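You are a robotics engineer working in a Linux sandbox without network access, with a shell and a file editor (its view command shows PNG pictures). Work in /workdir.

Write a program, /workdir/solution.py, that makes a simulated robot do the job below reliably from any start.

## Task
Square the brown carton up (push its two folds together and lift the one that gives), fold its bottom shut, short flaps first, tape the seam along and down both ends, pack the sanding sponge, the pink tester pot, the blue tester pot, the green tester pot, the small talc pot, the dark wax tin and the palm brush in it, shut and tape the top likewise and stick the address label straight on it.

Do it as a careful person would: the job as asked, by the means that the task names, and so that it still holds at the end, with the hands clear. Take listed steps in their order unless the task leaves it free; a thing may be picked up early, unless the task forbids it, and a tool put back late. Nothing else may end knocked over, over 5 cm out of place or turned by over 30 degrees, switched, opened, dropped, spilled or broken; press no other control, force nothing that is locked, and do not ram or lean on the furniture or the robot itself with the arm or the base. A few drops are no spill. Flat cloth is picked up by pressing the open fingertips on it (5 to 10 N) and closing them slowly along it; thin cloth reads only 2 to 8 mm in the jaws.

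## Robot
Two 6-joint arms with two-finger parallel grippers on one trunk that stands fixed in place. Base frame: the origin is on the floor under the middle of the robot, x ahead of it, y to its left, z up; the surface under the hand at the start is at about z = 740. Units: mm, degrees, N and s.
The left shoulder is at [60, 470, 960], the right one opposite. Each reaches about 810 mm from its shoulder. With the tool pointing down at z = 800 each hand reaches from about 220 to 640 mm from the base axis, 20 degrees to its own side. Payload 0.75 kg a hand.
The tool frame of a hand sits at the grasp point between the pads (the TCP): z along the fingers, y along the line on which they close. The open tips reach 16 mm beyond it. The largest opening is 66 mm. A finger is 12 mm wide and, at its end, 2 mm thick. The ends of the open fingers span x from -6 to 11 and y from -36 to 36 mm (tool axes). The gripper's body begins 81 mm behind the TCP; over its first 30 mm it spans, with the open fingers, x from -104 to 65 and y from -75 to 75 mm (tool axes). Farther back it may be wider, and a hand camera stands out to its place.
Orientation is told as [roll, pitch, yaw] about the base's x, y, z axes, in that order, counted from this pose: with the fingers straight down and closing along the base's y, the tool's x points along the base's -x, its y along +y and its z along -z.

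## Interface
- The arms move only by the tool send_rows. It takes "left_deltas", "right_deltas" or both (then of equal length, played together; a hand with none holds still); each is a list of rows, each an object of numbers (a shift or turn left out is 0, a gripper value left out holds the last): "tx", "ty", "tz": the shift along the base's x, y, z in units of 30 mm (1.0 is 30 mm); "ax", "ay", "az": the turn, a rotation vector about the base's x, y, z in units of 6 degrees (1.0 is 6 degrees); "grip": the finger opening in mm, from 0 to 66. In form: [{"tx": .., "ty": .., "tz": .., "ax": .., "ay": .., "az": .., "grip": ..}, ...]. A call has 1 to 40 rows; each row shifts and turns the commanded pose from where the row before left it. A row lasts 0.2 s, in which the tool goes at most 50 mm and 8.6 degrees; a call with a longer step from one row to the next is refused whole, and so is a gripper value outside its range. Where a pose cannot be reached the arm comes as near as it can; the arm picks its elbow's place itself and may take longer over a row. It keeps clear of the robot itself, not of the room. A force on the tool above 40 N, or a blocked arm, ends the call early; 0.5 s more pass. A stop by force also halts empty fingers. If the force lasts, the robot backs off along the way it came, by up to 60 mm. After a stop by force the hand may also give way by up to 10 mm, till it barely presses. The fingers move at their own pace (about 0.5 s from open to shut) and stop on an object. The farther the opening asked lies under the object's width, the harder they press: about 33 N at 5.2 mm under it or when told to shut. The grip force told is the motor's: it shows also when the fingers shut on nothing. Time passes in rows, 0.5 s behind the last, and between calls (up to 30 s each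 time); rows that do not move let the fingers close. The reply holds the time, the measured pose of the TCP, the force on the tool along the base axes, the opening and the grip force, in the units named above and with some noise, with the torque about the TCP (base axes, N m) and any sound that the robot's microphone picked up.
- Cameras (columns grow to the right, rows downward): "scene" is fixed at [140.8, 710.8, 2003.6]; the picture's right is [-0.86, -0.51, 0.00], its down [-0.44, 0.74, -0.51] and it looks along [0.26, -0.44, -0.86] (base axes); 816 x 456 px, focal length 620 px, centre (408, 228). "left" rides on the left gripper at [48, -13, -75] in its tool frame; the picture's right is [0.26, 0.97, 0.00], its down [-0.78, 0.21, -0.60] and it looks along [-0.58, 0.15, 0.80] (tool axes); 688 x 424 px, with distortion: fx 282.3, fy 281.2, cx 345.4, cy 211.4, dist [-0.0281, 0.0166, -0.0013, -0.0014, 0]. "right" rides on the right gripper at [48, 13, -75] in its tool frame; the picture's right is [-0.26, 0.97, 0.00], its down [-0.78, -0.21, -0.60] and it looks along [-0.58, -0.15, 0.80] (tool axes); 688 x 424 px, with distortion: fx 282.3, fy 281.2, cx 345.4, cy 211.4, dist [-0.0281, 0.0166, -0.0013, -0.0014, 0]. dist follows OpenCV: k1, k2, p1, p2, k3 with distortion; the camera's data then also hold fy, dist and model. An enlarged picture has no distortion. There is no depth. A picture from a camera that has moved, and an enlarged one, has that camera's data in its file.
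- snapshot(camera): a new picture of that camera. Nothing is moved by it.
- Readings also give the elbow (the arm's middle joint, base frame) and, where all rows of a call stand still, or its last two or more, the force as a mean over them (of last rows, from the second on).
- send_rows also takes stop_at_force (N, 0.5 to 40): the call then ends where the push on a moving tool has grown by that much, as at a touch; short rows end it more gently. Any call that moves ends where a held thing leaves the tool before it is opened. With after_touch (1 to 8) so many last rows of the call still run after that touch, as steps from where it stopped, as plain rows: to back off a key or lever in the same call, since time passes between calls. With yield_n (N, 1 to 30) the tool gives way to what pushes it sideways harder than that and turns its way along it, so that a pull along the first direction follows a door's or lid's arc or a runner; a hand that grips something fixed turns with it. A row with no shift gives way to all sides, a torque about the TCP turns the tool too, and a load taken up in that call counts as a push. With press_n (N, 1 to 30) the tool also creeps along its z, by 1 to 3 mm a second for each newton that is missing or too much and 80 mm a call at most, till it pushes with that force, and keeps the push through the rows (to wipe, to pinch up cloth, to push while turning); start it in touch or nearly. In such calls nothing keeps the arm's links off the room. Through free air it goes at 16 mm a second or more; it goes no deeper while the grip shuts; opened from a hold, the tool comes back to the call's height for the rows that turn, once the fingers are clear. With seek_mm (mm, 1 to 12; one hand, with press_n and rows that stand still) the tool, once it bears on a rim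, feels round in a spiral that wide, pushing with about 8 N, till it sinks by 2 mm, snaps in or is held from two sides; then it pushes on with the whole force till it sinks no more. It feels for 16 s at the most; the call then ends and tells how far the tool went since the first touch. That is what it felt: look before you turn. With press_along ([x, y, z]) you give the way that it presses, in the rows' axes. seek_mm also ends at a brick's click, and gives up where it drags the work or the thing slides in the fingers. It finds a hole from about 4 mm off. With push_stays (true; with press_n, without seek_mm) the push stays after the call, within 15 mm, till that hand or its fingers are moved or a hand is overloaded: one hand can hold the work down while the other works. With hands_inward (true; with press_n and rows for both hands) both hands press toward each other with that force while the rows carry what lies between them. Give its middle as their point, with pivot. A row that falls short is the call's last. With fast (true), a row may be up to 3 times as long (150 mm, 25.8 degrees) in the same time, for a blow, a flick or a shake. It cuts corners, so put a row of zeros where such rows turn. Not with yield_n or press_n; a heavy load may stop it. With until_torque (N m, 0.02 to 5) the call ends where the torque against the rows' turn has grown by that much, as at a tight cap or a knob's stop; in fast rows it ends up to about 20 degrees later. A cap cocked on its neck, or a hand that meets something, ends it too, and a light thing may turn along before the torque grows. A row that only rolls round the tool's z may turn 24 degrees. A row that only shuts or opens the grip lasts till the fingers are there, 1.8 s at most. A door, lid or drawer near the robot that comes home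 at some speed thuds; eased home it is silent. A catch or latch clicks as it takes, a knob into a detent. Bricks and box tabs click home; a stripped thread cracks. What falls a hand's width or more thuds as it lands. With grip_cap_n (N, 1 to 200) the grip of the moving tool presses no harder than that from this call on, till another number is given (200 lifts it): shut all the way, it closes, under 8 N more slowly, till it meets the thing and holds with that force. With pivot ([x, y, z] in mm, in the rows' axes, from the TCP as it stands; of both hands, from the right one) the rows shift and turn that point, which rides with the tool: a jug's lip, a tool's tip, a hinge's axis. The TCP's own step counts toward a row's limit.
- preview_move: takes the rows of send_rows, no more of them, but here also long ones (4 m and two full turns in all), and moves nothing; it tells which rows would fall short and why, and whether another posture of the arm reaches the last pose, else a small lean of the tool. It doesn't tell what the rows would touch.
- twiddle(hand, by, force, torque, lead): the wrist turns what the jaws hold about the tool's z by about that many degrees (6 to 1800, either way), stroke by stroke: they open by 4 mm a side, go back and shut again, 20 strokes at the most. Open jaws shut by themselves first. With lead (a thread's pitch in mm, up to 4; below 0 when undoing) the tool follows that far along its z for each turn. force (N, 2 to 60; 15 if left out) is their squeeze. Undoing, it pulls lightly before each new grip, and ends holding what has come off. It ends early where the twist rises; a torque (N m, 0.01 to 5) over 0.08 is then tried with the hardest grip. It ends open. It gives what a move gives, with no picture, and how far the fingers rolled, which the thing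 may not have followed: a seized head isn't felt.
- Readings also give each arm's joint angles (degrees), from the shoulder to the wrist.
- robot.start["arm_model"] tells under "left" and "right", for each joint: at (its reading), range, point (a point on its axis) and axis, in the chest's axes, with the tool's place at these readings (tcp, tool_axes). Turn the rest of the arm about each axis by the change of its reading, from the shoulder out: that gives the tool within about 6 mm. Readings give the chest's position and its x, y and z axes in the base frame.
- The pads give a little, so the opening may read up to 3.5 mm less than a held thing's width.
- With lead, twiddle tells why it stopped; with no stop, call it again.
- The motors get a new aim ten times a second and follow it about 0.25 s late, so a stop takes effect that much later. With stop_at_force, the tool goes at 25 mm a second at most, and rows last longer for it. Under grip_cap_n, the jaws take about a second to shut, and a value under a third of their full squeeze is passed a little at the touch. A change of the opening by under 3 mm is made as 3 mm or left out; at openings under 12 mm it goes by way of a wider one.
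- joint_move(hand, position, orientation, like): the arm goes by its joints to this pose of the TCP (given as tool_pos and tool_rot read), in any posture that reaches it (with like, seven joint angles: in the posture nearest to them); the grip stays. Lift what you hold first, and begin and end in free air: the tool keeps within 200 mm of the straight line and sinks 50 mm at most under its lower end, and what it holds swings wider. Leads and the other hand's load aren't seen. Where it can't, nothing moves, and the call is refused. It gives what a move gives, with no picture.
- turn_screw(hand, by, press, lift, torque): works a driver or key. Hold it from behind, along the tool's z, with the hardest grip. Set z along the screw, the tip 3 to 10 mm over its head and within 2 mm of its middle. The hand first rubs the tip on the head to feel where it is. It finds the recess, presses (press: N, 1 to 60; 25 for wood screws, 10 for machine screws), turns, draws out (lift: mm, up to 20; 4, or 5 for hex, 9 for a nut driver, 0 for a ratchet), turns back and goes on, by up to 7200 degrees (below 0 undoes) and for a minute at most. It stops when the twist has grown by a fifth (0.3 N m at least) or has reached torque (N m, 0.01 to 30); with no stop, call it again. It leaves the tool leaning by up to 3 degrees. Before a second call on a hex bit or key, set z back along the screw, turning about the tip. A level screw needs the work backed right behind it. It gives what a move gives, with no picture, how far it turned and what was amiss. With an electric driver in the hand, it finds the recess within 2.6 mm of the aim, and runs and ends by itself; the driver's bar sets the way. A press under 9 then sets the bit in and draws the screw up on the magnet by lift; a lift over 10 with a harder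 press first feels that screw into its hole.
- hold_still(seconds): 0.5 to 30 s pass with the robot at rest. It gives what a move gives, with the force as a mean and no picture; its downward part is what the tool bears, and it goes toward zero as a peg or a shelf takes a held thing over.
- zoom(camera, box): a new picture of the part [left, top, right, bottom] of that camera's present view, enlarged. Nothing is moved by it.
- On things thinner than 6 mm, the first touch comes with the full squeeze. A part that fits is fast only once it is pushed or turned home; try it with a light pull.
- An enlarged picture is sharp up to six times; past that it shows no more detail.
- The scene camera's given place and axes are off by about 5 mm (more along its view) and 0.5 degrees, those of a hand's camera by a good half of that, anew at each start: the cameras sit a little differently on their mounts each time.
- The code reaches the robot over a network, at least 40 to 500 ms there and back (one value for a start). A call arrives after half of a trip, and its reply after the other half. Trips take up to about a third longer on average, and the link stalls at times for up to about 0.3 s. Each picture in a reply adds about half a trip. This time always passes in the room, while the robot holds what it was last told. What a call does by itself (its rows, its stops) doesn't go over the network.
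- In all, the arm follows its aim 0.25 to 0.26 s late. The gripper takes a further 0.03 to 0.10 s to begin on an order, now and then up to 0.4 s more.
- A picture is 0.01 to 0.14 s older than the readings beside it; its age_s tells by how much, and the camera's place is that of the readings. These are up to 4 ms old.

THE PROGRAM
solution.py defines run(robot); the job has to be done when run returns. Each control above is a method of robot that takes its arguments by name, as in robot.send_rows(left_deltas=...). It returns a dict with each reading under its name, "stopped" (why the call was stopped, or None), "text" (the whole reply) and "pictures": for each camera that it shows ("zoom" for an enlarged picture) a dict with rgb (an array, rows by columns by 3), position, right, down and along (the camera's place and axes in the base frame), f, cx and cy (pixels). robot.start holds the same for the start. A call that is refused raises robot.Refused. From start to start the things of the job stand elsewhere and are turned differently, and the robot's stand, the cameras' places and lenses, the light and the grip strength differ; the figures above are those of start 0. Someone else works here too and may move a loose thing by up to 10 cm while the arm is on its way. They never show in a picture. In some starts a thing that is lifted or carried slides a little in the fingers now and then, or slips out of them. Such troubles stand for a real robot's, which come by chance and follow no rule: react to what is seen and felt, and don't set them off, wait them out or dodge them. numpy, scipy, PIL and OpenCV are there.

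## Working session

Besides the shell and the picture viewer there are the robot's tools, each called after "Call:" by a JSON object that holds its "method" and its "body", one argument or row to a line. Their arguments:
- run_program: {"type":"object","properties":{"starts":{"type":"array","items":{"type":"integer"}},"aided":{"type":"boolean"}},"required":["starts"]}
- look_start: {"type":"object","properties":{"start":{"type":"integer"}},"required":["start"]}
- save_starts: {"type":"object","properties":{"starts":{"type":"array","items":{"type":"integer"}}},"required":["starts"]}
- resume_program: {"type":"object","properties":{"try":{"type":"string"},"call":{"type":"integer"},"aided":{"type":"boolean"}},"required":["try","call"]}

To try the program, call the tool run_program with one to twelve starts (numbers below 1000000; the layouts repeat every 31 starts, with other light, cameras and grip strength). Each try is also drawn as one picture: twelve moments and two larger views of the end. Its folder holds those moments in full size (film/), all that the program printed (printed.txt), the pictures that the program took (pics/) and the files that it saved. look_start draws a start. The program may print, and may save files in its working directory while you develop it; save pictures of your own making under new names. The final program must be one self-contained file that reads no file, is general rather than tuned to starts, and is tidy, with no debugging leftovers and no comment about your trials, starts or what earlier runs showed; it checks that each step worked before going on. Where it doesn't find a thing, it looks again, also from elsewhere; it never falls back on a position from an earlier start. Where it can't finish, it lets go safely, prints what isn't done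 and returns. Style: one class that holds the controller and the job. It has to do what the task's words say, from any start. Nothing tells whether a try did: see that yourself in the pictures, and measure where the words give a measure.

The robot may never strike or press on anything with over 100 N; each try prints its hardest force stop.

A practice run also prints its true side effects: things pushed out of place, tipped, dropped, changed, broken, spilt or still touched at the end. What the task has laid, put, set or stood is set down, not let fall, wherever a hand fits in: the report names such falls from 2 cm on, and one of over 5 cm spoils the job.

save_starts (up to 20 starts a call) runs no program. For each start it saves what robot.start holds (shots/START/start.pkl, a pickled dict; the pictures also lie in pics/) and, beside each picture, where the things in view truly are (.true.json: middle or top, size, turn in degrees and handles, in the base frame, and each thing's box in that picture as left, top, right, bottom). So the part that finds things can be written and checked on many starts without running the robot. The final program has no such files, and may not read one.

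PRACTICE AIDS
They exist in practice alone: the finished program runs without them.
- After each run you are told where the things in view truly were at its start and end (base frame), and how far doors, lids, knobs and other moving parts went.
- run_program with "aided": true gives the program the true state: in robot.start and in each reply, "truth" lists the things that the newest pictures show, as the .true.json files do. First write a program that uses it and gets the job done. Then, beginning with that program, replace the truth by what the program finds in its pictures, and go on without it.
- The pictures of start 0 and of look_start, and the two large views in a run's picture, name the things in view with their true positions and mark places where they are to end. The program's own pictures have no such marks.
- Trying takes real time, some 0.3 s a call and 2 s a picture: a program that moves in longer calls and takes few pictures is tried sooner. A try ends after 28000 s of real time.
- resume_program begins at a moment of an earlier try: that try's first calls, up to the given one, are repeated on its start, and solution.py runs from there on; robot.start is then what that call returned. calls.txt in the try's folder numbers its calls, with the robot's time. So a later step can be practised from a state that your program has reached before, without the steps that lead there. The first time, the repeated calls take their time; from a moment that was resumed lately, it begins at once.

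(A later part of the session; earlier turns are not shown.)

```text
truly, at the end (base frame, mm): brown carton middle [329.0, -91.0, 881.0], turned -10.0 degrees; sanding sponge middle [535.0, 405.0, 752.0], turned -87.0 degrees; brown carton inside top [344.0, -5.0, 931.0], turned -10.0 degrees; pink tester pot middle [354.0, 465.0, 762.0], turned 104.0 degrees; blue tester pot middle [241.0, 502.0, 762.0], turned -40.0 degrees; green tester pot middle [415.0, 420.0, 762.0], turned 28.0 degrees; small talc pot middle [474.0, 561.0, 762.0], turned 125.0 degrees; dark wax tin middle [358.0, 582.0, 753.0], turned 3.0 degrees; palm brush middle [260.0, 388.0, 761.0], turned -84.0 degrees; address label middle [471.0, -323.0, 815.0], turned -86.0 degrees; brown carton back bottom flap middle [358.0, 37.0, 937.0], turned to 90.3 degrees (shut 90.0, open 0.0); brown carton left bottom flap middle [269.0, 6.0, 932.0], turned to 91.3 degrees (shut 90.0, open 0.0); brown carton front bottom flap middle [336.0, -48.0, 937.0], turned to 90.2 degrees (shut 90.0, open 0.0); label feeder middle [496.0, -321.0, 777.0], turned -86.0 degrees; brown carton back wall middle [365.0, 79.0, 881.0], turned to 92.3 degrees (shut 90.0, open 0.0); brown carton right bottom flap middle [425.0, -17.0, 932.0], turned to 91.9 degrees (shut 90.0, open 0.0)
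truly, parts that move: brown carton back bottom flap turns from 90 (shut) to 0 (open) degrees: 0 at the start, -1.8 to 90.4 on the way, 90.3 at the end; brown carton back wall turns from 90 (shut) to 0 (open) degrees: 178 at the start, 45 to 178 on the way, 92.3 at the end; brown carton back top flap turns from 90 (shut) to 0 (open) degrees: 0 at the start, 0 to 0 on the way, 0 at the end; brown carton front bottom flap turns from 90 (shut) to 0 (open) degrees: 0 at the start, -19.9 to 90.5 on the way, 90.2 at the end; brown carton left bottom flap turns from 90 (shut) to 0 (open) degrees: 0 at the start, -19.8 to 150.5 on the way, 91.3 at the end; brown carton left wall turns from 90 (shut) to 0 (open) degrees: 2 at the start, 2 to 135 on the way, 87.7 at the end; brown carton left top flap turns from 90 (shut) to 0 (open) degrees: 0 at the start, 0 to 0 on the way, 0 at the end; brown carton front top flap turns from 90 (shut) to 0 (open) degrees: 0 at the start, 0 to 2.8 on the way, 0.9 at the end
Trouble: the long flaps are not down
Trouble: the tape has not taken
Trouble: an arm cannot get there
Trouble: the tape has not taken
Trouble: the tape has not taken

start 8: the program ran to its end; ended at 1225 s after 525 calls; force stops 0; side effects: none; picture: runs/084_start8/film.png
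truly, at the start (base frame, mm): brown carton middle [377.0, 145.0, 742.0], turned -81.0 degrees; sanding sponge middle [316.0, 428.0, 752.0], turned 165.0 degrees; brown carton inside top [328.0, 137.0, 828.0], turned -81.0 degrees; pink tester pot middle [517.0, 542.0, 762.0], turned 65.0 degrees; blue tester pot middle [271.0, 530.0, 762.0], turned -71.0 degrees; green tester pot middle [465.0, 337.0, 762.0], turned -145.0 degrees; small talc pot middle [386.0, 333.0, 762.0], turned -15.0 degrees; dark wax tin middle [400.0, 537.0, 753.0], turned 96.0 degrees; palm brush middle [536.0, 307.0, 761.0], turned -163.0 degrees; address label middle [472.0, -360.0, 815.0], turned -90.0 degrees; brown carton back bottom flap middle [307.0, -38.0, 752.0], turned to 0.0 degrees (shut 90.0, open 0.0); brown carton front bottom flap middle [280.0, 129.0, 742.0], turned to 0.0 degrees (shut 90.0, open 0.0); brown carton left bottom flap middle [278.0, 165.0, 749.0], turned to 0.0 degrees (shut 90.0, open 0.0); brown carton back wall middle [404.0, -23.0, 752.0], turned to 178.0 degrees (shut 90.0, open 0.0); brown carton left wall middle [372.0, 180.0, 749.0], turned to 2.0 degrees (shut 90.0, open 0.0); cross rail middle [412.0, 624.0, 746.0], turned 0.0 degrees
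truly, at the end (base frame, mm): brown carton middle [458.0, 17.0, 797.0], turned -95.0 degrees; sanding sponge middle [325.0, -61.0, 760.0], turned -1.0 degrees; pink tester pot middle [306.0, 9.0, 765.0], turned -31.0 degrees; blue tester pot middle [429.0, 4.0, 765.0], turned 83.0 degrees; green tester pot middle [372.0, 6.0, 767.0], turned -151.0 degrees; small talc pot middle [341.0, 43.0, 768.0], turned 41.0 degrees; dark wax tin middle [415.0, -64.0, 760.0], turned -60.0 degrees; palm brush middle [404.0, 38.0, 765.0], turned 118.0 degrees; address label middle [472.0, -360.0, 815.0], turned -90.0 degrees; brown carton back top flap middle [272.0, 27.0, 894.0], turned to -16.5 degrees (shut 90.0, open 0.0); brown carton left top flap middle [379.0, 100.0, 847.0], turned to 93.0 degrees (shut 90.0, open 0.0); red tape gun middle [412.0, -220.0, 769.0], turned 3.0 degrees; label feeder middle [498.0, -360.0, 777.0], turned -90.0 degrees; brown carton left wall middle [381.0, 143.0, 797.0], turned to 87.8 degrees (shut 90.0, open 0.0); brown carton right top flap middle [363.0, -57.0, 849.0], turned to 90.8 degrees (shut 90.0, open 0.0); brown carton front top flap middle [471.0, 16.0, 894.0], turned to -18.8 degrees (shut 90.0, open 0.0)
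truly, parts that move: brown carton back bottom flap turns from 90 (shut) to 0 (open) degrees: 0 at the start, -0.5 to 90.3 on the way, 90 at the end; brown carton front bottom flap turns from 90 (shut) to 0 (open) degrees: 0 at the start, -0.7 to 90.4 on the way, 90 at the end; brown carton left bottom flap turns from 90 (shut) to 0 (open) degrees: 0 at the start, -18.8 to 149.4 on the way, 89.7 at the end; brown carton back wall turns from 90 (shut) to 0 (open) degrees: 178 at the start, 45 to 178 on the way, 92.3 at the end; brown carton left wall turns from 90 (shut) to 0 (open) degrees: 2 at the start, 2 to 135 on the way, 87.8 at the end; brown carton left top flap turns from 90 (shut) to 0 (open) degrees: 0 at the start, -48.1 to 152.3 on the way, 93 at the end; brown carton front top flap turns from 90 (shut) to 0 (open) degrees: 0 at the start, -38.8 to 1.1 on the way, -18.8 at the end; brown carton right wall turns from 90 (shut) to 0 (open) degrees: 2 at the start, 2 to 135 on the way, 87.8 at the end
Trouble: a short flap has sprung up again
Trouble: a short flap has sprung up again
Trouble: a short flap has sprung up again
Trouble: a short flap has sprung up again
Trouble: a short flap has sprung up again

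start 10: the program did not end by itself; ended at 1463 s after 750 calls; force stops 1, the hardest at 40 N; side effects: none; picture: runs/084_start10/film.png
truly, at the start (base frame, mm): brown carton middle [386.0, 101.0, 742.0], turned -76.0 degrees; sanding sponge middle [550.0, 302.0, 752.0], turned 91.0 degrees; brown carton inside top [338.0, 89.0, 828.0], turned -76.0 degrees; pink tester pot middle [558.0, 407.0, 762.0], turned 1.0 degrees; blue tester pot middle [406.0, 293.0, 762.0], turned -178.0 degrees; green tester pot middle [495.0, 511.0, 762.0], turned 53.0 degrees; small talc pot middle [347.0, 362.0, 762.0], turned 91.0 degrees; dark wax tin middle [446.0, 429.0, 753.0], turned -108.0 degrees; palm brush middle [311.0, 274.0, 761.0], turned 16.0 degrees; address label middle [532.0, -421.0, 815.0], turned -84.0 degrees; brown carton front bottom flap middle [291.0, 77.0, 742.0], turned to 0.0 degrees (shut 90.0, open 0.0); brown carton left bottom flap middle [286.0, 112.0, 749.0], turned to 0.0 degrees (shut 90.0, open 0.0); brown carton back bottom flap middle [332.0, -88.0, 752.0], turned to 0.0 degrees (shut 90.0, open 0.0); brown carton left wall middle [378.0, 135.0, 749.0], turned to 2.0 degrees (shut 90.0, open 0.0); brown carton back wall middle [428.0, -64.0, 752.0], turned to 178.0 degrees (shut 90.0, open 0.0); cross rail middle [462.0, 574.0, 746.0], turned 0.0 degrees
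truly, at the end (base frame, mm): brown carton middle [522.0, 78.0, 797.0], turned -25.0 degrees; address label middle [486.0, -7.0, 855.0], turned -116.0 degrees; brown carton left top flap middle [417.0, 33.0, 849.0], turned to 90.0 degrees (shut 90.0, open 0.0); brown carton front top flap middle [504.0, 39.0, 853.0], turned to 90.3 degrees (shut 90.0, open 0.0); brown carton left wall middle [378.0, 50.0, 797.0], turned to 87.8 degrees (shut 90.0, open 0.0); brown carton back top flap middle [472.0, -43.0, 853.0], turned to 90.3 degrees (shut 90.0, open 0.0); brown carton right top flap middle [558.0, -37.0, 848.0], turned to 92.0 degrees (shut 90.0, open 0.0); brown carton back wall middle [453.0, -82.0, 797.0], turned to 92.2 degrees (shut 90.0, open 0.0); brown carton right wall middle [598.0, -55.0, 797.0], turned to 87.8 degrees (shut 90.0, open 0.0); carton leaflet middle [735.0, 245.0, 873.0], turned -92.0 degrees; red tape gun middle [489.0, -280.0, 769.0], turned -3.0 degrees
truly, parts that move: brown carton front bottom flap turns from 90 (shut) to 0 (open) degrees: 0 at the start, -1.1 to 90.4 on the way, 90 at the end; brown carton left bottom flap turns from 90 (shut) to 0 (open) degrees: 0 at the start, -19.6 to 149.2 on the way, 89.7 at the end; brown carton back bottom flap turns from 90 (shut) to 0 (open) degrees: 0 at the start, -1.5 to 90.4 on the way, 90 at the end; brown carton left wall turns from 90 (shut) to 0 (open) degrees: 2 at the start, 2 to 135 on the way, 87.8 at the end; brown carton back wall turns from 90 (shut) to 0 (open) degrees: 178 at the start, 45 to 178 on the way, 92.2 at the end; brown carton left top flap turns from 90 (shut) to 0 (open) degrees: 0 at the start, -47.1 to 146.6 on the way, 90 at the end; brown carton back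 top flap turns from 90 (shut) to 0 (open) degrees: 0 at the start, -35.1 to 90.4 on the way, 90.3 at the end; brown carton right wall turns from 90 (shut) to 0 (open) degrees: 2 at the start, 2 to 135 on the way, 87.8 at the end
Trouble: the tape has not taken
Trouble: the tape has not taken
Trouble: an arm has not got there
WATCHDOG

start 12: the program ran to its end; ended at 388 s after 203 calls; force stops 0; side effects: none; picture: runs/084_start12/film.png
truly, at the start (base frame, mm): brown carton middle [433.0, 139.0, 742.0], turned -85.0 degrees; sanding sponge middle [560.0, 380.0, 752.0], turned 173.0 degrees; brown carton inside top [383.0, 135.0, 828.0], turned -85.0 degrees; pink tester pot middle [340.0, 325.0, 762.0], turned 87.0 degrees; blue tester pot middle [443.0, 321.0, 762.0], turned -118.0 degrees; green tester pot middle [536.0, 543.0, 762.0], turned -21.0 degrees; small talc pot middle [281.0, 511.0, 762.0], turned -17.0 degrees; dark wax tin middle [385.0, 425.0, 753.0], turned -113.0 degrees; palm brush middle [412.0, 512.0, 761.0], turned 154.0 degrees; address label middle [544.0, -362.0, 815.0], turned -90.0 degrees; brown carton back bottom flap middle [348.0, -38.0, 752.0], turned to 0.0 degrees (shut 90.0, open 0.0); brown carton front bottom flap middle [334.0, 131.0, 742.0], turned to 0.0 degrees (shut 90.0, open 0.0); brown carton left bottom flap middle [335.0, 166.0, 749.0], turned to 0.0 degrees (shut 90.0, open 0.0); brown carton back wall middle [447.0, -30.0, 752.0], turned to 178.0 degrees (shut 90.0, open 0.0); brown carton left wall middle [430.0, 174.0, 749.0], turned to 2.0 degrees (shut 90.0, open 0.0); brown carton back top flap middle [545.0, -22.0, 752.0], turned to 0.0 degrees (shut 90.0, open 0.0)
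truly, at the end (base frame, mm): sanding sponge middle [560.0, 380.0, 752.0], turned 173.0 degrees; brown carton inside top [383.0, 135.0, 828.0], turned -85.0 degrees; pink tester pot middle [340.0, 325.0, 762.0], turned 87.0 degrees; blue tester pot middle [443.0, 321.0, 762.0], turned -118.0 degrees; green tester pot middle [536.0, 543.0, 762.0], turned -21.0 degrees; small talc pot middle [281.0, 511.0, 762.0], turned -17.0 degrees; dark wax tin middle [385.0, 425.0, 753.0], turned -113.0 degrees; palm brush middle [412.0, 512.0, 761.0], turned 154.0 degrees; address label middle [544.0, -362.0, 815.0], turned -90.0 degrees; rose apron middle [355.0, 790.0, 766.0], turned -90.0 degrees
truly, parts that move: brown carton back bottom flap turns from 90 (shut) to 0 (open) degrees: 0 at the start, 0 to 0 on the way, 0 at the end; brown carton front bottom flap turns from 90 (shut) to 0 (open) degrees: 0 at the start, 0 to 0 on the way, 0 at the end; brown carton left bottom flap turns from 90 (shut) to 0 (open) degrees: 0 at the start, 0 to 0 on the way, 0 at the end; brown carton back wall turns from 90 (shut) to 0 (open) degrees: 178 at the start, 178 to 178 on the way, 178 at the end; brown carton left wall turns from 90 (shut) to 0 (open) degrees: 2 at the start, 2 to 2 on the way, 2 at the end; brown carton back top flap turns from 90 (shut) to 0 (open) degrees: 0 at the start, 0 to 0 on the way, 0 at the end; brown carton left top flap turns from 90 (shut) to 0 (open) degrees: 0 at the start, 0 to 0 on the way, 0 at the end; brown carton front top flap turns from 90 (shut) to 0 (open) degrees: 0 at the start, 0 to 0 on the way, 0 at the end
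Trouble: the flat carton is not to be seen
Trouble: the flat carton is not to be seen
Trouble: the flat carton is not to be seen
Trouble: the flat carton is not to be seen
Trouble: the flat carton is not to be seen

start 14: the program ran to its end; ended at 1410 s after 637 calls; force stops 1, the hardest at 40 N; side effects: none; picture: runs/084_start14/film.png
truly, at the start (base frame, mm): brown carton middle [447.0, 155.0, 742.0], turned -90.0 degrees; sanding sponge middle [585.0, 355.0, 752.0], turned -87.0 degrees; brown carton inside top [397.0, 155.0, 828.0], turned -90.0 degrees; pink tester pot middle [331.0, 361.0, 762.0], turned -149.0 degrees; blue tester pot middle [501.0, 307.0, 762.0], turned -77.0 degrees; green tester pot middle [588.0, 443.0, 762.0], turned -101.0 degrees; small talc pot middle [295.0, 520.0, 762.0], turned 83.0 degrees; dark wax tin middle [504.0, 530.0, 753.0], turned 87.0 degrees; palm brush middle [416.0, 526.0, 761.0], turned -65.0 degrees; address label middle [522.0, -360.0, 815.0], turned -90.0 degrees; brown carton back bottom flap middle [348.0, -15.0, 752.0], turned to 0.0 degrees (shut 90.0, open 0.0); brown carton back wall middle [447.0, -15.0, 752.0], turned to 178.0 degrees (shut 90.0, open 0.0); brown carton front bottom flap middle [348.0, 155.0, 742.0], turned to 0.0 degrees (shut 90.0, open 0.0); brown carton left bottom flap middle [352.0, 190.0, 749.0], turned to 0.0 degrees (shut 90.0, open 0.0); brown carton left wall middle [447.0, 190.0, 749.0], turned to 2.0 degrees (shut 90.0, open 0.0); brown carton back top flap middle [546.0, -15.0, 752.0], turned to 0.0 degrees (shut 90.0, open 0.0)
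truly, at the end (base frame, mm): brown carton middle [460.0, 17.0, 797.0], turned -94.0 degrees; sanding sponge middle [331.0, -70.0, 760.0], turned 177.0 degrees; brown carton inside top [373.0, 22.0, 748.0], turned -94.0 degrees; pink tester pot middle [316.0, 6.0, 766.0], turned -138.0 degrees; blue tester pot middle [432.0, 0.0, 767.0], turned -40.0 degrees; green tester pot middle [376.0, -2.0, 767.0], turned 166.0 degrees; small talc pot middle [295.0, 520.0, 762.0], turned 83.0 degrees; dark wax tin middle [504.0, 530.0, 753.0], turned 87.0 degrees; palm brush middle [416.0, 526.0, 761.0], turned -65.0 degrees; address label middle [522.0, -360.0, 815.0], turned -90.0 degrees; brown carton right top flap middle [365.0, -120.0, 889.0], turned to -23.8 degrees (shut 90.0, open 0.0); brown carton back top flap middle [274.0, 22.0, 895.0], turned to -16.4 degrees (shut 90.0, open 0.0); brown carton front top flap middle [473.0, 16.0, 894.0], turned to -17.7 degrees (shut 90.0, open 0.0); brown carton right wall middle [365.0, -103.0, 797.0], turned to 87.7 degrees (shut 90.0, open 0.0); rose apron middle [355.0, 790.0, 766.0], turned -90.0 degrees; rose apron middle [425.0, 790.0, 766.0], turned -90.0 degrees
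truly, parts that move: brown carton back bottom flap turns from 90 (shut) to 0 (open) degrees: 0 at the start, -1.5 to 90.4 on the way, 90 at the end; brown carton back wall turns from 90 (shut) to 0 (open) degrees: 178 at the start, 45 to 178 on the way, 92.3 at the end; brown carton front bottom flap turns from 90 (shut) to 0 (open) degrees: 0 at the start, -1.4 to 90.4 on the way, 90 at the end; brown carton left bottom flap turns from 90 (shut) to 0 (open) degrees: 0 at the start, -19.8 to 148.8 on the way, 89.7 at the end; brown carton left wall turns from 90 (shut) to 0 (open) degrees: 2 at the start, 2 to 135 on the way, 87.7 at the end; brown carton back top flap turns from 90 (shut) to 0 (open) degrees: 0 at the start, -34.3 to 0.1 on the way, -16.4 at the end; brown carton left top flap turns from 90 (shut) to 0 (open) degrees: 0 at the start, -47.2 to 0 on the way, -23.7 at the end; brown carton right bottom flap turns from 90 (shut) to 0 (open) degrees: -0 at the start, -18.6 to 150.6 on the way, 89.7 at the end
Trouble: the tape has not taken
Trouble: the tape has not taken
Trouble: the tape has not taken
Trouble: the small talc pot is not where it seems
Trouble: the small talc pot is not where it seems

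start 15: the program did not end by itself; ended at 1436 s after 644 calls; force stops 1, the hardest at 47 N; side effects: kit carton back top is still touched; kit carton front top is still touched; kit gun is still touched; picture: runs/084_start15/film.png
truly, at the start (base frame, mm): brown carton middle [407.0, 142.0, 742.0], turned -74.0 degrees; sanding sponge middle [554.0, 552.0, 752.0], turned 91.0 degrees; brown carton inside top [360.0, 128.0, 828.0], turned -74.0 degrees; pink tester pot middle [309.0, 329.0, 762.0], turned -132.0 degrees; blue tester pot middle [538.0, 374.0, 762.0], turned -96.0 degrees; green tester pot middle [447.0, 333.0, 762.0], turned 152.0 degrees; small talc pot middle [343.0, 461.0, 762.0], turned 30.0 degrees; dark wax tin middle [440.0, 421.0, 753.0], turned -58.0 degrees; palm brush middle [546.0, 442.0, 761.0], turned -111.0 degrees; address label middle [544.0, -372.0, 815.0], turned -92.0 degrees; brown carton front bottom flap middle [312.0, 115.0, 742.0], turned to 0.0 degrees (shut 90.0, open 0.0); brown carton back bottom flap middle [360.0, -49.0, 752.0], turned to 0.0 degrees (shut 90.0, open 0.0); brown carton left bottom flap middle [306.0, 149.0, 749.0], turned to 0.0 degrees (shut 90.0, open 0.0); brown carton back wall middle [455.0, -21.0, 752.0], turned to 178.0 degrees (shut 90.0, open 0.0); brown carton left wall middle [397.0, 176.0, 749.0], turned to 2.0 degrees (shut 90.0, open 0.0); brown carton front top flap middle [502.0, 170.0, 742.0], turned to 0.0 degrees (shut 90.0, open 0.0)
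truly, at the end (base frame, mm): brown carton middle [475.0, 105.0, 797.0], turned -32.0 degrees; address label middle [544.0, -372.0, 815.0], turned -92.0 degrees; brown carton left top flap middle [366.0, 72.0, 848.0], turned to 91.9 degrees (shut 90.0, open 0.0); brown carton back top flap middle [412.0, -10.0, 853.0], turned to 90.3 degrees (shut 90.0, open 0.0); red tape gun middle [548.0, -37.0, 1013.0], turned -61.0 degrees; brown carton front top flap middle [452.0, 68.0, 853.0], turned to 90.3 degrees (shut 90.0, open 0.0); brown carton left wall middle [328.0, 93.0, 797.0], turned to 87.7 degrees (shut 90.0, open 0.0); brown carton back wall middle [389.0, -46.0, 797.0], turned to 92.3 degrees (shut 90.0, open 0.0); brown carton right top flap middle [498.0, -13.0, 847.0], turned to 92.1 degrees (shut 90.0, open 0.0); brown carton right wall middle [536.0, -35.0, 797.0], turned to 87.7 degrees (shut 90.0, open 0.0); carton leaflet middle [738.0, 251.0, 873.0], turned -91.0 degrees
truly, parts that move: brown carton front bottom flap turns from 90 (shut) to 0 (open) degrees: 0 at the start, -1.4 to 90.3 on the way, 90 at the end; brown carton back bottom flap turns from 90 (shut) to 0 (open) degrees: 0 at the start, -1.1 to 90.3 on the way, 90 at the end; brown carton left bottom flap turns from 90 (shut) to 0 (open) degrees: 0 at the start, -18.3 to 148.6 on the way, 89.8 at the end; brown carton back wall turns from 90 (shut) to 0 (open) degrees: 178 at the start, 45 to 178 on the way, 92.3 at the end; brown carton left wall turns from 90 (shut) to 0 (open) degrees: 2 at the start, 2 to 135 on the way, 87.7 at the end; brown carton front top flap turns from 90 (shut) to 0 (open) degrees: 0 at the start, -41.2 to 90.4 on the way, 90.3 at the end; brown carton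 left top flap turns from 90 (shut) to 0 (open) degrees: 0 at the start, -44.7 to 150.7 on the way, 91.9 at the end; brown carton right bottom flap turns from 90 (shut) to 0 (open) degrees: -0 at the start, -19.2 to 148.8 on the way, 89.8 at the end
Trouble: the tape has not taken
Trouble: the tape has not taken
WATCHDOG

start 16: the program did not end by itself; ended at 1491 s after 665 calls; force stops 0; side effects: none; picture: runs/084_start16/film.png
truly, at the start (base frame, mm): brown carton middle [456.0, 33.0, 742.0], turned -88.0 degrees; sanding sponge middle [590.0, 295.0, 752.0], turned -109.0 degrees; brown carton inside top [406.0, 32.0, 828.0], turned -88.0 degrees; pink tester pot middle [330.0, 295.0, 762.0], turned 137.0 degrees; blue tester pot middle [445.0, 258.0, 762.0], turned -99.0 degrees; green tester pot middle [500.0, 363.0, 762.0], turned 119.0 degrees; small talc pot middle [324.0, 440.0, 762.0], turned -150.0 degrees; dark wax tin middle [413.0, 348.0, 753.0], turned -162.0 degrees; palm brush middle [593.0, 203.0, 761.0], turned -32.0 degrees; address label middle [519.0, -465.0, 815.0], turned -90.0 degrees; brown carton back bottom flap middle [362.0, -140.0, 752.0], turned to 0.0 degrees (shut 90.0, open 0.0); brown carton front bottom flap middle [357.0, 30.0, 742.0], turned to 0.0 degrees (shut 90.0, open 0.0); brown carton left bottom flap middle [360.0, 65.0, 749.0], turned to 0.0 degrees (shut 90.0, open 0.0); brown carton back wall middle [461.0, -137.0, 752.0], turned to 178.0 degrees (shut 90.0, open 0.0); brown carton left wall middle [455.0, 68.0, 749.0], turned to 2.0 degrees (shut 90.0, open 0.0); brown carton back top flap middle [560.0, -134.0, 752.0], turned to 0.0 degrees (shut 90.0, open 0.0)
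truly, at the end (base frame, mm): brown carton middle [496.0, 34.0, 797.0], turned -31.0 degrees; address label middle [453.0, -39.0, 855.0], turned -120.0 degrees; brown carton front top flap middle [474.0, -3.0, 853.0], turned to 90.3 degrees (shut 90.0, open 0.0); brown carton back top flap middle [436.0, -81.0, 853.0], turned to 90.1 degrees (shut 90.0, open 0.0); brown carton left top flap middle [388.0, -1.0, 849.0], turned to 90.1 degrees (shut 90.0, open 0.0); brown carton right top flap middle [522.0, -84.0, 848.0], turned to 91.4 degrees (shut 90.0, open 0.0); brown carton back wall middle [414.0, -119.0, 797.0], turned to 92.2 degrees (shut 90.0, open 0.0); brown carton left wall middle [350.0, 19.0, 797.0], turned to 87.8 degrees (shut 90.0, open 0.0); brown carton front bottom flap middle [474.0, -3.0, 742.0], turned to 90.0 degrees (shut 90.0, open 0.0); brown carton right wall middle [560.0, -104.0, 797.0], turned to 87.8 degrees (shut 90.0, open 0.0); red tape gun middle [497.0, -324.0, 769.0], turned -3.0 degrees; carton leaflet middle [747.0, 207.0, 873.0], turned -89.0 degrees
truly, parts that move: brown carton back bottom flap turns from 90 (shut) to 0 (open) degrees: 0 at the start, -1.5 to 90.4 on the way, 90 at the end; brown carton front bottom flap turns from 90 (shut) to 0 (open) degrees: 0 at the start, -1.4 to 90.4 on the way, 90 at the end; brown carton left bottom flap turns from 90 (shut) to 0 (open) degrees: 0 at the start, -19.8 to 150.5 on the way, 89.7 at the end; brown carton back wall turns from 90 (shut) to 0 (open) degrees: 178 at the start, 45 to 178 on the way, 92.2 at the end; brown carton left wall turns from 90 (shut) to 0 (open) degrees: 2 at the start, 2 to 135 on the way, 87.8 at the end; brown carton back top flap turns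 from 90 (shut) to 0 (open) degrees: 0 at the start, -34.4 to 90.3 on the way, 90.1 at the end; brown carton left top flap turns from 90 (shut) to 0 (open) degrees: 0 at the start, -46.1 to 147.3 on the way, 90.1 at the end; brown carton front top flap turns from 90 (shut) to 0 (open) degrees: 0 at the start, -37 to 90.3 on the way, 90.3 at the end
Trouble: the palm brush is not in the hand
Trouble: the tape has not taken
WATCHDOG

start 17: the program ran to its end; ended at 402 s after 215 calls; force stops 1, the hardest at 48 N; side effects: none; picture: runs/084_start17/film.png
truly, at the start (base frame, mm): sanding sponge middle [512.0, 402.0, 752.0], turned -141.0 degrees; brown carton inside top [269.0, 94.0, 828.0], turned -83.0 degrees; pink tester pot middle [420.0, 455.0, 762.0], turned 82.0 degrees; blue tester pot middle [312.0, 289.0, 762.0], turned -4.0 degrees; green tester pot middle [352.0, 456.0, 762.0], turned -107.0 degrees; small talc pot middle [246.0, 490.0, 762.0], turned -108.0 degrees; dark wax tin middle [409.0, 298.0, 753.0], turned -128.0 degrees; palm brush middle [277.0, 366.0, 761.0], turned 101.0 degrees; address label middle [487.0, -414.0, 815.0], turned -87.0 degrees; brown carton back wall middle [338.0, -69.0, 752.0], turned to 178.0 degrees (shut 90.0, open 0.0); brown carton front bottom flap middle [220.0, 88.0, 742.0], turned to 0.0 degrees (shut 90.0, open 0.0); brown carton left wall middle [314.0, 135.0, 749.0], turned to 2.0 degrees (shut 90.0, open 0.0); brown carton back bottom flap middle [240.0, -81.0, 752.0], turned to 0.0 degrees (shut 90.0, open 0.0); brown carton left bottom flap middle [220.0, 123.0, 749.0], turned to 0.0 degrees (shut 90.0, open 0.0); brown carton front top flap middle [416.0, 112.0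, 742.0], turned to 0.0 degrees (shut 90.0, open 0.0); brown carton left top flap middle [408.0, 146.0, 749.0], turned to 0.0 degrees (shut 90.0, open 0.0)
truly, at the end (base frame, mm): brown carton middle [319.0, -37.0, 903.0], turned -93.0 degrees; sanding sponge middle [512.0, 402.0, 752.0], turned -141.0 degrees; brown carton inside top [408.0, -32.0, 948.0], turned -93.0 degrees; pink tester pot middle [420.0, 455.0, 762.0], turned 82.0 degrees; blue tester pot middle [312.0, 289.0, 762.0], turned -4.0 degrees; green tester pot middle [352.0, 456.0, 762.0], turned -107.0 degrees; small talc pot middle [246.0, 490.0, 762.0], turned -108.0 degrees; dark wax tin middle [414.0, 311.0, 753.0], turned -134.0 degrees; palm brush middle [277.0, 366.0, 761.0], turned 101.0 degrees; address label middle [487.0, -414.0, 815.0], turned -87.0 degrees; brown carton right bottom flap middle [401.0, -159.0, 1022.0], turned to -5.1 degrees (shut 90.0, open 0.0); brown carton right wall middle [397.0, -175.0, 929.0], turned to 80.0 degrees (shut 90.0, open 0.0); brown carton back bottom flap middle [479.0, -55.0, 998.0], turned to 18.6 degrees (shut 90.0, open 0.0); brown carton back wall middle [489.0, -76.0, 903.0], turned to 100.0 degrees (shut 90.0, open 0.0); brown carton front bottom flap middle [325.0, -17.0, 999.0], turned to 0.9 degrees (shut 90.0, open 0.0); brown carton right top flap middle [393.0, -195.0, 836.0], turned to 0.3 degrees (shut 90.0, open 0.0)
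truly, parts that move: brown carton back wall turns from 90 (shut) to 0 (open) degrees: 178 at the start, 45 to 178 on the way, 100 at the end; brown carton front bottom flap turns from 90 (shut) to 0 (open) degrees: 0 at the start, 0 to 1.3 on the way, 0.9 at the end; brown carton left wall turns from 90 (shut) to 0 (open) degrees: 2 at the start, 2 to 135 on the way, 88.7 at the end; brown carton back bottom flap turns from 90 (shut) to 0 (open) degrees: 0 at the start, 0 to 30.7 on the way, 18.6 at the end; brown carton left bottom flap turns from 90 (shut) to 0 (open) degrees: 0 at the start, -21.7 to 0 on the way, -9 at the end; brown carton front top flap turns from 90 (shut) to 0 (open) degrees: 0 at the start, 0 to 0 on the way, 0 at the end; brown carton left top flap turns from 90 (shut) to 0 (open) degrees: 0 at the start, -0.1 to 0 on the way, -0.1 at the end; brown carton back top flap turns from 90 (shut) to 0 (open) degrees: 0 at the start, 0 to 0 on the way, 0 at the end
Trouble: the carton is not to be seen
Trouble: the carton is not to be seen
Trouble: the carton is not to be seen
Trouble: the carton is not to be seen
Trouble: the carton is not to be seen

start 18: the program ran to its end; ended at 609 s after 299 calls; force stops 4, the hardest at 45 N; side effects: none; picture: runs/084_start18/film.png
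truly, at the start (base frame, mm): brown carton middle [423.0, 51.0, 742.0], turned -89.0 degrees; sanding sponge middle [389.0, 269.0, 752.0], turned 101.0 degrees; brown carton inside top [374.0, 50.0, 828.0], turned -89.0 degrees; blue tester pot middle [507.0, 258.0, 762.0], turned -99.0 degrees; green tester pot middle [498.0, 440.0, 762.0], turned -161.0 degrees; small talc pot middle [270.0, 304.0, 762.0], turned -124.0 degrees; dark wax tin middle [472.0, 334.0, 753.0], turned 77.0 degrees; palm brush middle [228.0, 168.0, 761.0], turned 111.0 degrees; address label middle [473.0, -468.0, 815.0], turned -85.0 degrees; brown carton front bottom flap middle [324.0, 49.0, 742.0], turned to 0.0 degrees (shut 90.0, open 0.0); brown carton left bottom flap middle [328.0, 85.0, 749.0], turned to 0.0 degrees (shut 90.0, open 0.0); brown carton back bottom flap middle [328.0, -120.0, 752.0], turned to 0.0 degrees (shut 90.0, open 0.0); brown carton left wall middle [423.0, 86.0, 749.0], turned to 2.0 degrees (shut 90.0, open 0.0); brown carton back wall middle [426.0, -119.0, 752.0], turned to 178.0 degrees (shut 90.0, open 0.0); brown carton front top flap middle [522.0, 53.0, 742.0], turned to 0.0 degrees (shut 90.0, open 0.0); brown carton left top flap middle [518.0, 88.0, 749.0], turned to 0.0 degrees (shut 90.0, open 0.0)
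truly, at the end (base frame, mm): brown carton middle [336.0, -114.0, 881.0], turned -28.0 degrees; sanding sponge middle [388.0, 391.0, 752.0], turned -137.0 degrees; pink tester pot middle [273.0, 408.0, 762.0], turned -103.0 degrees; blue tester pot middle [507.0, 258.0, 762.0], turned -99.0 degrees; small talc pot middle [270.0, 304.0, 762.0], turned -124.0 degrees; dark wax tin middle [472.0, 334.0, 753.0], turned 77.0 degrees; palm brush middle [228.0, 168.0, 761.0], turned 111.0 degrees; address label middle [473.0, -468.0, 815.0], turned -85.0 degrees; red tape gun middle [338.0, -396.0, 787.0], turned 24.0 degrees; brown carton back bottom flap middle [408.0, 5.0, 963.0], turned to 53.4 degrees (shut 90.0, open 0.0); brown carton back wall middle [425.0, 36.0, 881.0], turned to 92.3 degrees (shut 90.0, open 0.0); brown carton left bottom flap middle [311.0, -3.0, 931.0], turned to 92.7 degrees (shut 90.0, open 0.0); label feeder middle [499.0, -466.0, 777.0], turned -85.0 degrees; brown carton front bottom flap middle [353.0, -83.0, 963.0], turned to 53.5 degrees (shut 90.0, open 0.0); brown carton left wall middle [274.0, 19.0, 881.0], turned to 87.7 degrees (shut 90.0, open 0.0); brown carton right bottom flap middle [450.0, -75.0, 933.0], turned to 90.1 degrees (shut 90.0, open 0.0)
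truly, parts that move: brown carton front bottom flap turns from 90 (shut) to 0 (open) degrees: 0 at the start, -1.4 to 90.4 on the way, 53.5 at the end; brown carton left bottom flap turns from 90 (shut) to 0 (open) degrees: 0 at the start, -18 to 152.1 on the way, 92.7 at the end; brown carton back bottom flap turns from 90 (shut) to 0 (open) degrees: 0 at the start, -2.8 to 90.3 on the way, 53.4 at the end; brown carton left wall turns from 90 (shut) to 0 (open) degrees: 2 at the start, 2 to 135 on the way, 87.7 at the end; brown carton back wall turns from 90 (shut) to 0 (open) degrees: 178 at the start, 45 to 178 on the way, 92.3 at the end; brown carton front top flap turns from 90 (shut) to 0 (open) degrees: 0 at the start, -1.4 to 1.4 on the way, 0.6 at the end; brown carton left top flap turns from 90 (shut) to 0 (open) degrees: 0 at the start, 0 to 0 on the way, 0 at the end; brown carton right top flap turns from 90 (shut) to 0 (open) degrees: -0 at the start, -0 to -0 on the way, -0 at the end
Trouble: stopped in row 7 (left hand): the force 
Trouble: the tape has not taken
Trouble: there is no way there
Trouble: the hand has missed the gun's handle
Trouble: the hand has missed the gun's handle
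```

```bash
cd /workdir; wc -l src/*.py; cat dev/lg.sh; cat src/q_tape.py
```

```text
   181 src/a_geometry.py
   153 src/b_poses.py
   224 src/c_vision.py
   176 src/d_find.py
   266 src/m_motion.py
   203 src/n_look.py
    61 src/o_plan.py
   306 src/p_fold.py
   176 src/q_tape.py
    35 src/r_turn.py
   166 src/s_pack.py
    92 src/t_label.py
    54 src/u_job.py
  2093 total
#!/bin/bash
# lg.sh run start [from-step]
awk -v s="=== ${3:-0} " 'index($0,s){p=1} p' runs/$1_start$2/log.txt | grep -v '~ heard: rip' | grep -E '^ *[0-9]+ ' | sed -e 's/the commanded pose is now.*\[/[/; s/<run_path>.Mishap://; s/(the readings are.*//; s/\.\]/]/g; s/\. / /g; s/  */ /g; s/\[ /[/g' | cut -c1-190

    # ---- Taping ----

    def on_gun(self, roller, frame):
        """The right hand's pose that puts the gun it holds there."""
        return roller + frame @ self.gun_hold[0], frame @ self.gun_hold[1]

    def hold_gun(self, hold):
        self.gun_hold = place, frame = hold
        self.lever["right"] = -frame.T @ place
        self.load["right"] = (GUN_WEIGHT[0], frame.T @ (GUN_WEIGHT[1] - place))
        self.carried["right"] = [gun_balls(hold)]

    def grasp_gun(self, hold):
        """Closes the right hand on the lying gun's handle."""
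        def over(back, up):
            frame = about_z(self.gun.yaw)
            return {"right": (self.gun.place + frame @ (hold[0] + [-back, 0, up]), frame @ hold[1])}

        self.swing(over(25, 125), {"right": 46})
        seen = fit_gun([self.view("right"), self.view("scene", self.blocks["roll"][0], 200)], self.blocks["roll"][0], self.gun.yaw)
        self.dev_found('tape gun', seen)
        if seen.score > 0.18 and norm(seen.place - self.gun.place) < 20:
            self.note_gun(seen)
        else:
            self.find_gun(self.blocks["roll"][0])
            self.swing(over(25, 125), {"right": 46})
        self.move(over(12, 62), step=15)
        self.settle("right")
        self.move(over(12, 25), over(3, 8), step=10)
        self.settle("right")
        self.move(over(0, 1), step=4)
        self.grip(right=0)
        self.dev_rep('gun', 'right')
        if not 10 < self.gap("right") < 26:
            raise Mishap("the hand has missed the gun's handle")

    def slide_gun(self, place, yaw):
        """Slides the lying gun to another place, with the hand upright."""
        self.grasp_gun(GUN_SLIDE)
        pose = (place + about_z(yaw) @ GUN_SLIDE[0] + EZ, about_z(yaw) @ GUN_SLIDE[1])
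        self.move({"right": shifted(self.planned("right"), 3 * EZ)}, {"right": shifted(pose, 3 * EZ)}, step=8)
        self.settle("right")
        self.move({"right": pose}, step=4)
        self.grip(right=46)
        self.note_gun(Found(place, yaw, self.gun.score))
        self.shift(right=120 * EZ - 15 * EX)

    def draw_gun_out(self):
        """Slides a gun that lies too near to the robot's body for the hand to take it aslant."""
        lacking = GUN_NEAREST - self.gun.place[0]
        if lacking > 0:
            self.slide_gun(self.gun.place + (lacking + 10) * EX, self.gun.yaw)

    def put_gun_back(self):
        self.find_gun(self.blocks["roll"][0])
        if norm(self.gun.place - self.gun_home.place) > 20:
            self.slide_gun(*self.gun_home[:2])

    def take_gun(self):
        """Takes the gun by its handle, as near to the roll as the fingers go."""
        self.grasp_gun(GUN_HOLD)
        self.gun_rest, self.set_down = self.planned("right"), self.return_gun
        self.hold_gun(GUN_HOLD)
        del self.blocks["roll"], self.blocks["gun"]
        self.move({"right": shifted(self.gun_rest, 30 * EZ)}, {"right": shifted(self.gun_rest, 150 * EZ - 30 * EY)}, step=15)

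    def return_gun(self):
        if self.gap("right") > 8:
            self.swing({"right": shifted(self.gun_rest, 150 * EZ - 30 * EY)})
            self.move({"right": shifted(self.gun_rest, 35 * EZ)})
            self.settle("right")
            self.move({"right": shifted(self.gun_rest, 2 * EZ)}, step=4)
        self.unburden()
        self.move({"right": self.planned("right")}, rest=2)
        self.grip(right=46)
        self.shift(12, right=25 * EZ - 14 * EX)
        self.shift(right=125 * EZ - 10 * EX)

    def gauge_gun(self):
        """Measures how the gun sits in the hand."""
        (tip, tool), (place, frame) = self.pose("right"), self.gun_hold
        views = [self.view(hand) for hand in HANDS] + [self.view("scene", tip, 200)]

        def hold(p):
            return place + p[:3], turn(p[3:]) @ frame

        def stage(p):
            body = tool @ hold(p)[1].T
            return [Sight(view, gun_solids(tip - body @ hold(p)[0], body), brownness) for view in views]

        values, shares = fit(stage, np.zeros(6), [3, 1, 3, 1.5, 6, 1.5], (14, 10, 6, 3, 3))
        self.dev_gauge(views, values, shares)
        self.hold_gun(hold(values))
        self.dev_gun('gauged')

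    def tape(self):
        """Runs the gun up the far end, along the seam and down the near end; tells whether the strip is whole."""
        top, (u, v) = self.carton.rim + 3.5 * EZ, level_axes(self.carton.yaw)
        wall, depth = CORNER[0] + ROLLER, 52.0

        def at(along, up, lean, inward=0.0, down=0.0, aside=0.0):
            roller = top + along * u + (aside + 0.3 * down) * v + up * EZ
            return {"right": (*self.on_gun(roller, gun_axes(-u, lean)), inward * u - down * EZ)}

        def height():
            tip, tool = self.pose("right")
            return (tip + tool @ self.lever["right"] - top)[2]

        self.swing(at(wall + 36, 20, 14, aside=-60))
        self.move(at(wall + 28, -40, 10))
        self.settle("right")
        self.gauge_gun()
        self.move(at(wall + 15, -depth, 6), step=6)
        self.settle("right")
        self.move(at(wall, -depth, 4), at(wall, -depth, 4, -7), step=5, rest=2)
        face = wall - self.bear("right", 16)
        landing = (wall + face) / 2 - 27
        self.dev_gun('press')
        self.move(at(face, -36, 4, -7), step=5)
        self.sounds.clear()
        self.move(at(face, -12, 4, -7), at(face, 0, 4, -5), at(face, 12, 4, -2), at(face - 3, 24, 4), at(landing, 27, 4), step=5)
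        self.settle("right")
        caught = "rip" in self.sounds
        self.dev_gun('above')
        self.move(at(landing, 18, 4, 0, 2), at(landing - 2, ROLLER, 4, -1, 8), step=4, rest=1)
        self.dev_gun('landed')
        self.move(at(landing - 10, ROLLER, 5, -1, 16), at(50, ROLLER, 10, -1, 16), step=8, rest=2)
        self.dev_gun('50')
        steady = (top + 60 * v + 10 * u, tilted(-u, v, 20, 35, 1))
        top = top + np.clip(height() - ROLLER + 4, 0, 12) * EZ
        self.move({"left": self.planned("left")})
        self.shift(left=25 * EZ)
        self.move({"left": shifted(steady, 20 * EZ - 30 * u)}, grips={"left": 0})
        self.move({"left": shifted(steady, 20 * EZ)}, {"left": steady}, {"left": (*steady, -22 * EZ)}, step=6, rest=2)
        self.move(at(0, ROLLER, 20, -1, 13), at(-95, ROLLER, 48, -1, 12), step=8, rest=2)
        self.dev_gun('-95')
        self.move(at(-116, ROLLER, 49, -1, 9), at(-126, ROLLER + 2, 49), at(-wall - 4, ROLLER, 50), step=5)
        self.settle("right")
        self.dev_gun('past')
        self.move(at(-wall - 4, -10, 60), step=4)
        self.settle("right", tries=1)
        self.move(at(-wall, -10, 60, 6), step=4, rest=1)
        face = self.bear("right", 24) - wall
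        self.dev_gun('below')
        self.move(at(face, -34, 58, 6), step=5, rest=1)
        whole = caught and "snap" not in self.sounds and self.sounds.count("rip") >= 5
        self.move(at(face, -depth, 54, 7), step=5, rest=2)
        depth += np.clip(height() + depth + 2, 0, 12)
        self.move(at(face, -depth, 54, 7), step=5, rest=1)
        face += self.bear("right", 10)
        self.dev_gun('down')
        self.move(*(at(face - out, -depth, lean, 4) for out, lean in ((0, 48), (3, 38), (8, 28))), step=5, rest=2)
        self.move(at(-wall - 35, -depth + 10, 38), step=8)
        self.move(at(-wall - 35, 45, 25), step=12)
        whole = whole and self.sounds[-1] == "snap"
        self.dev_gun('off')
        self.move({"left": self.planned("left")})
        self.shift(left=90 * EZ + 120 * EY)
        self.move(at(-60, 60, 10, aside=-60), step=15)
        return whole

    def seal(self):
        """Shuts the long flaps and tapes them."""
        if min(self.carton.folds[:2]) < 55:
            self.tuck_short_flaps()
        self.draw_gun_out()
        self.shut_long_flaps()
        self.take_gun()
        whole = self.tape()
        self.return_gun()
        self.dev_log('taped', whole, self.sounds)
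        views = self.find_carton(*({"folds": np.array([90, 90, *longs], float)} for longs in ((50, 50), (50, 90), (90, 50))))
        self.dev_log('tape seen', tape_seen(views, self.carton))
        if not whole or min(self.carton.folds[2:]) < 70 or np.any(tape_seen(views, self.carton) < 0.04):
            raise Mishap("the tape has not taken")
```

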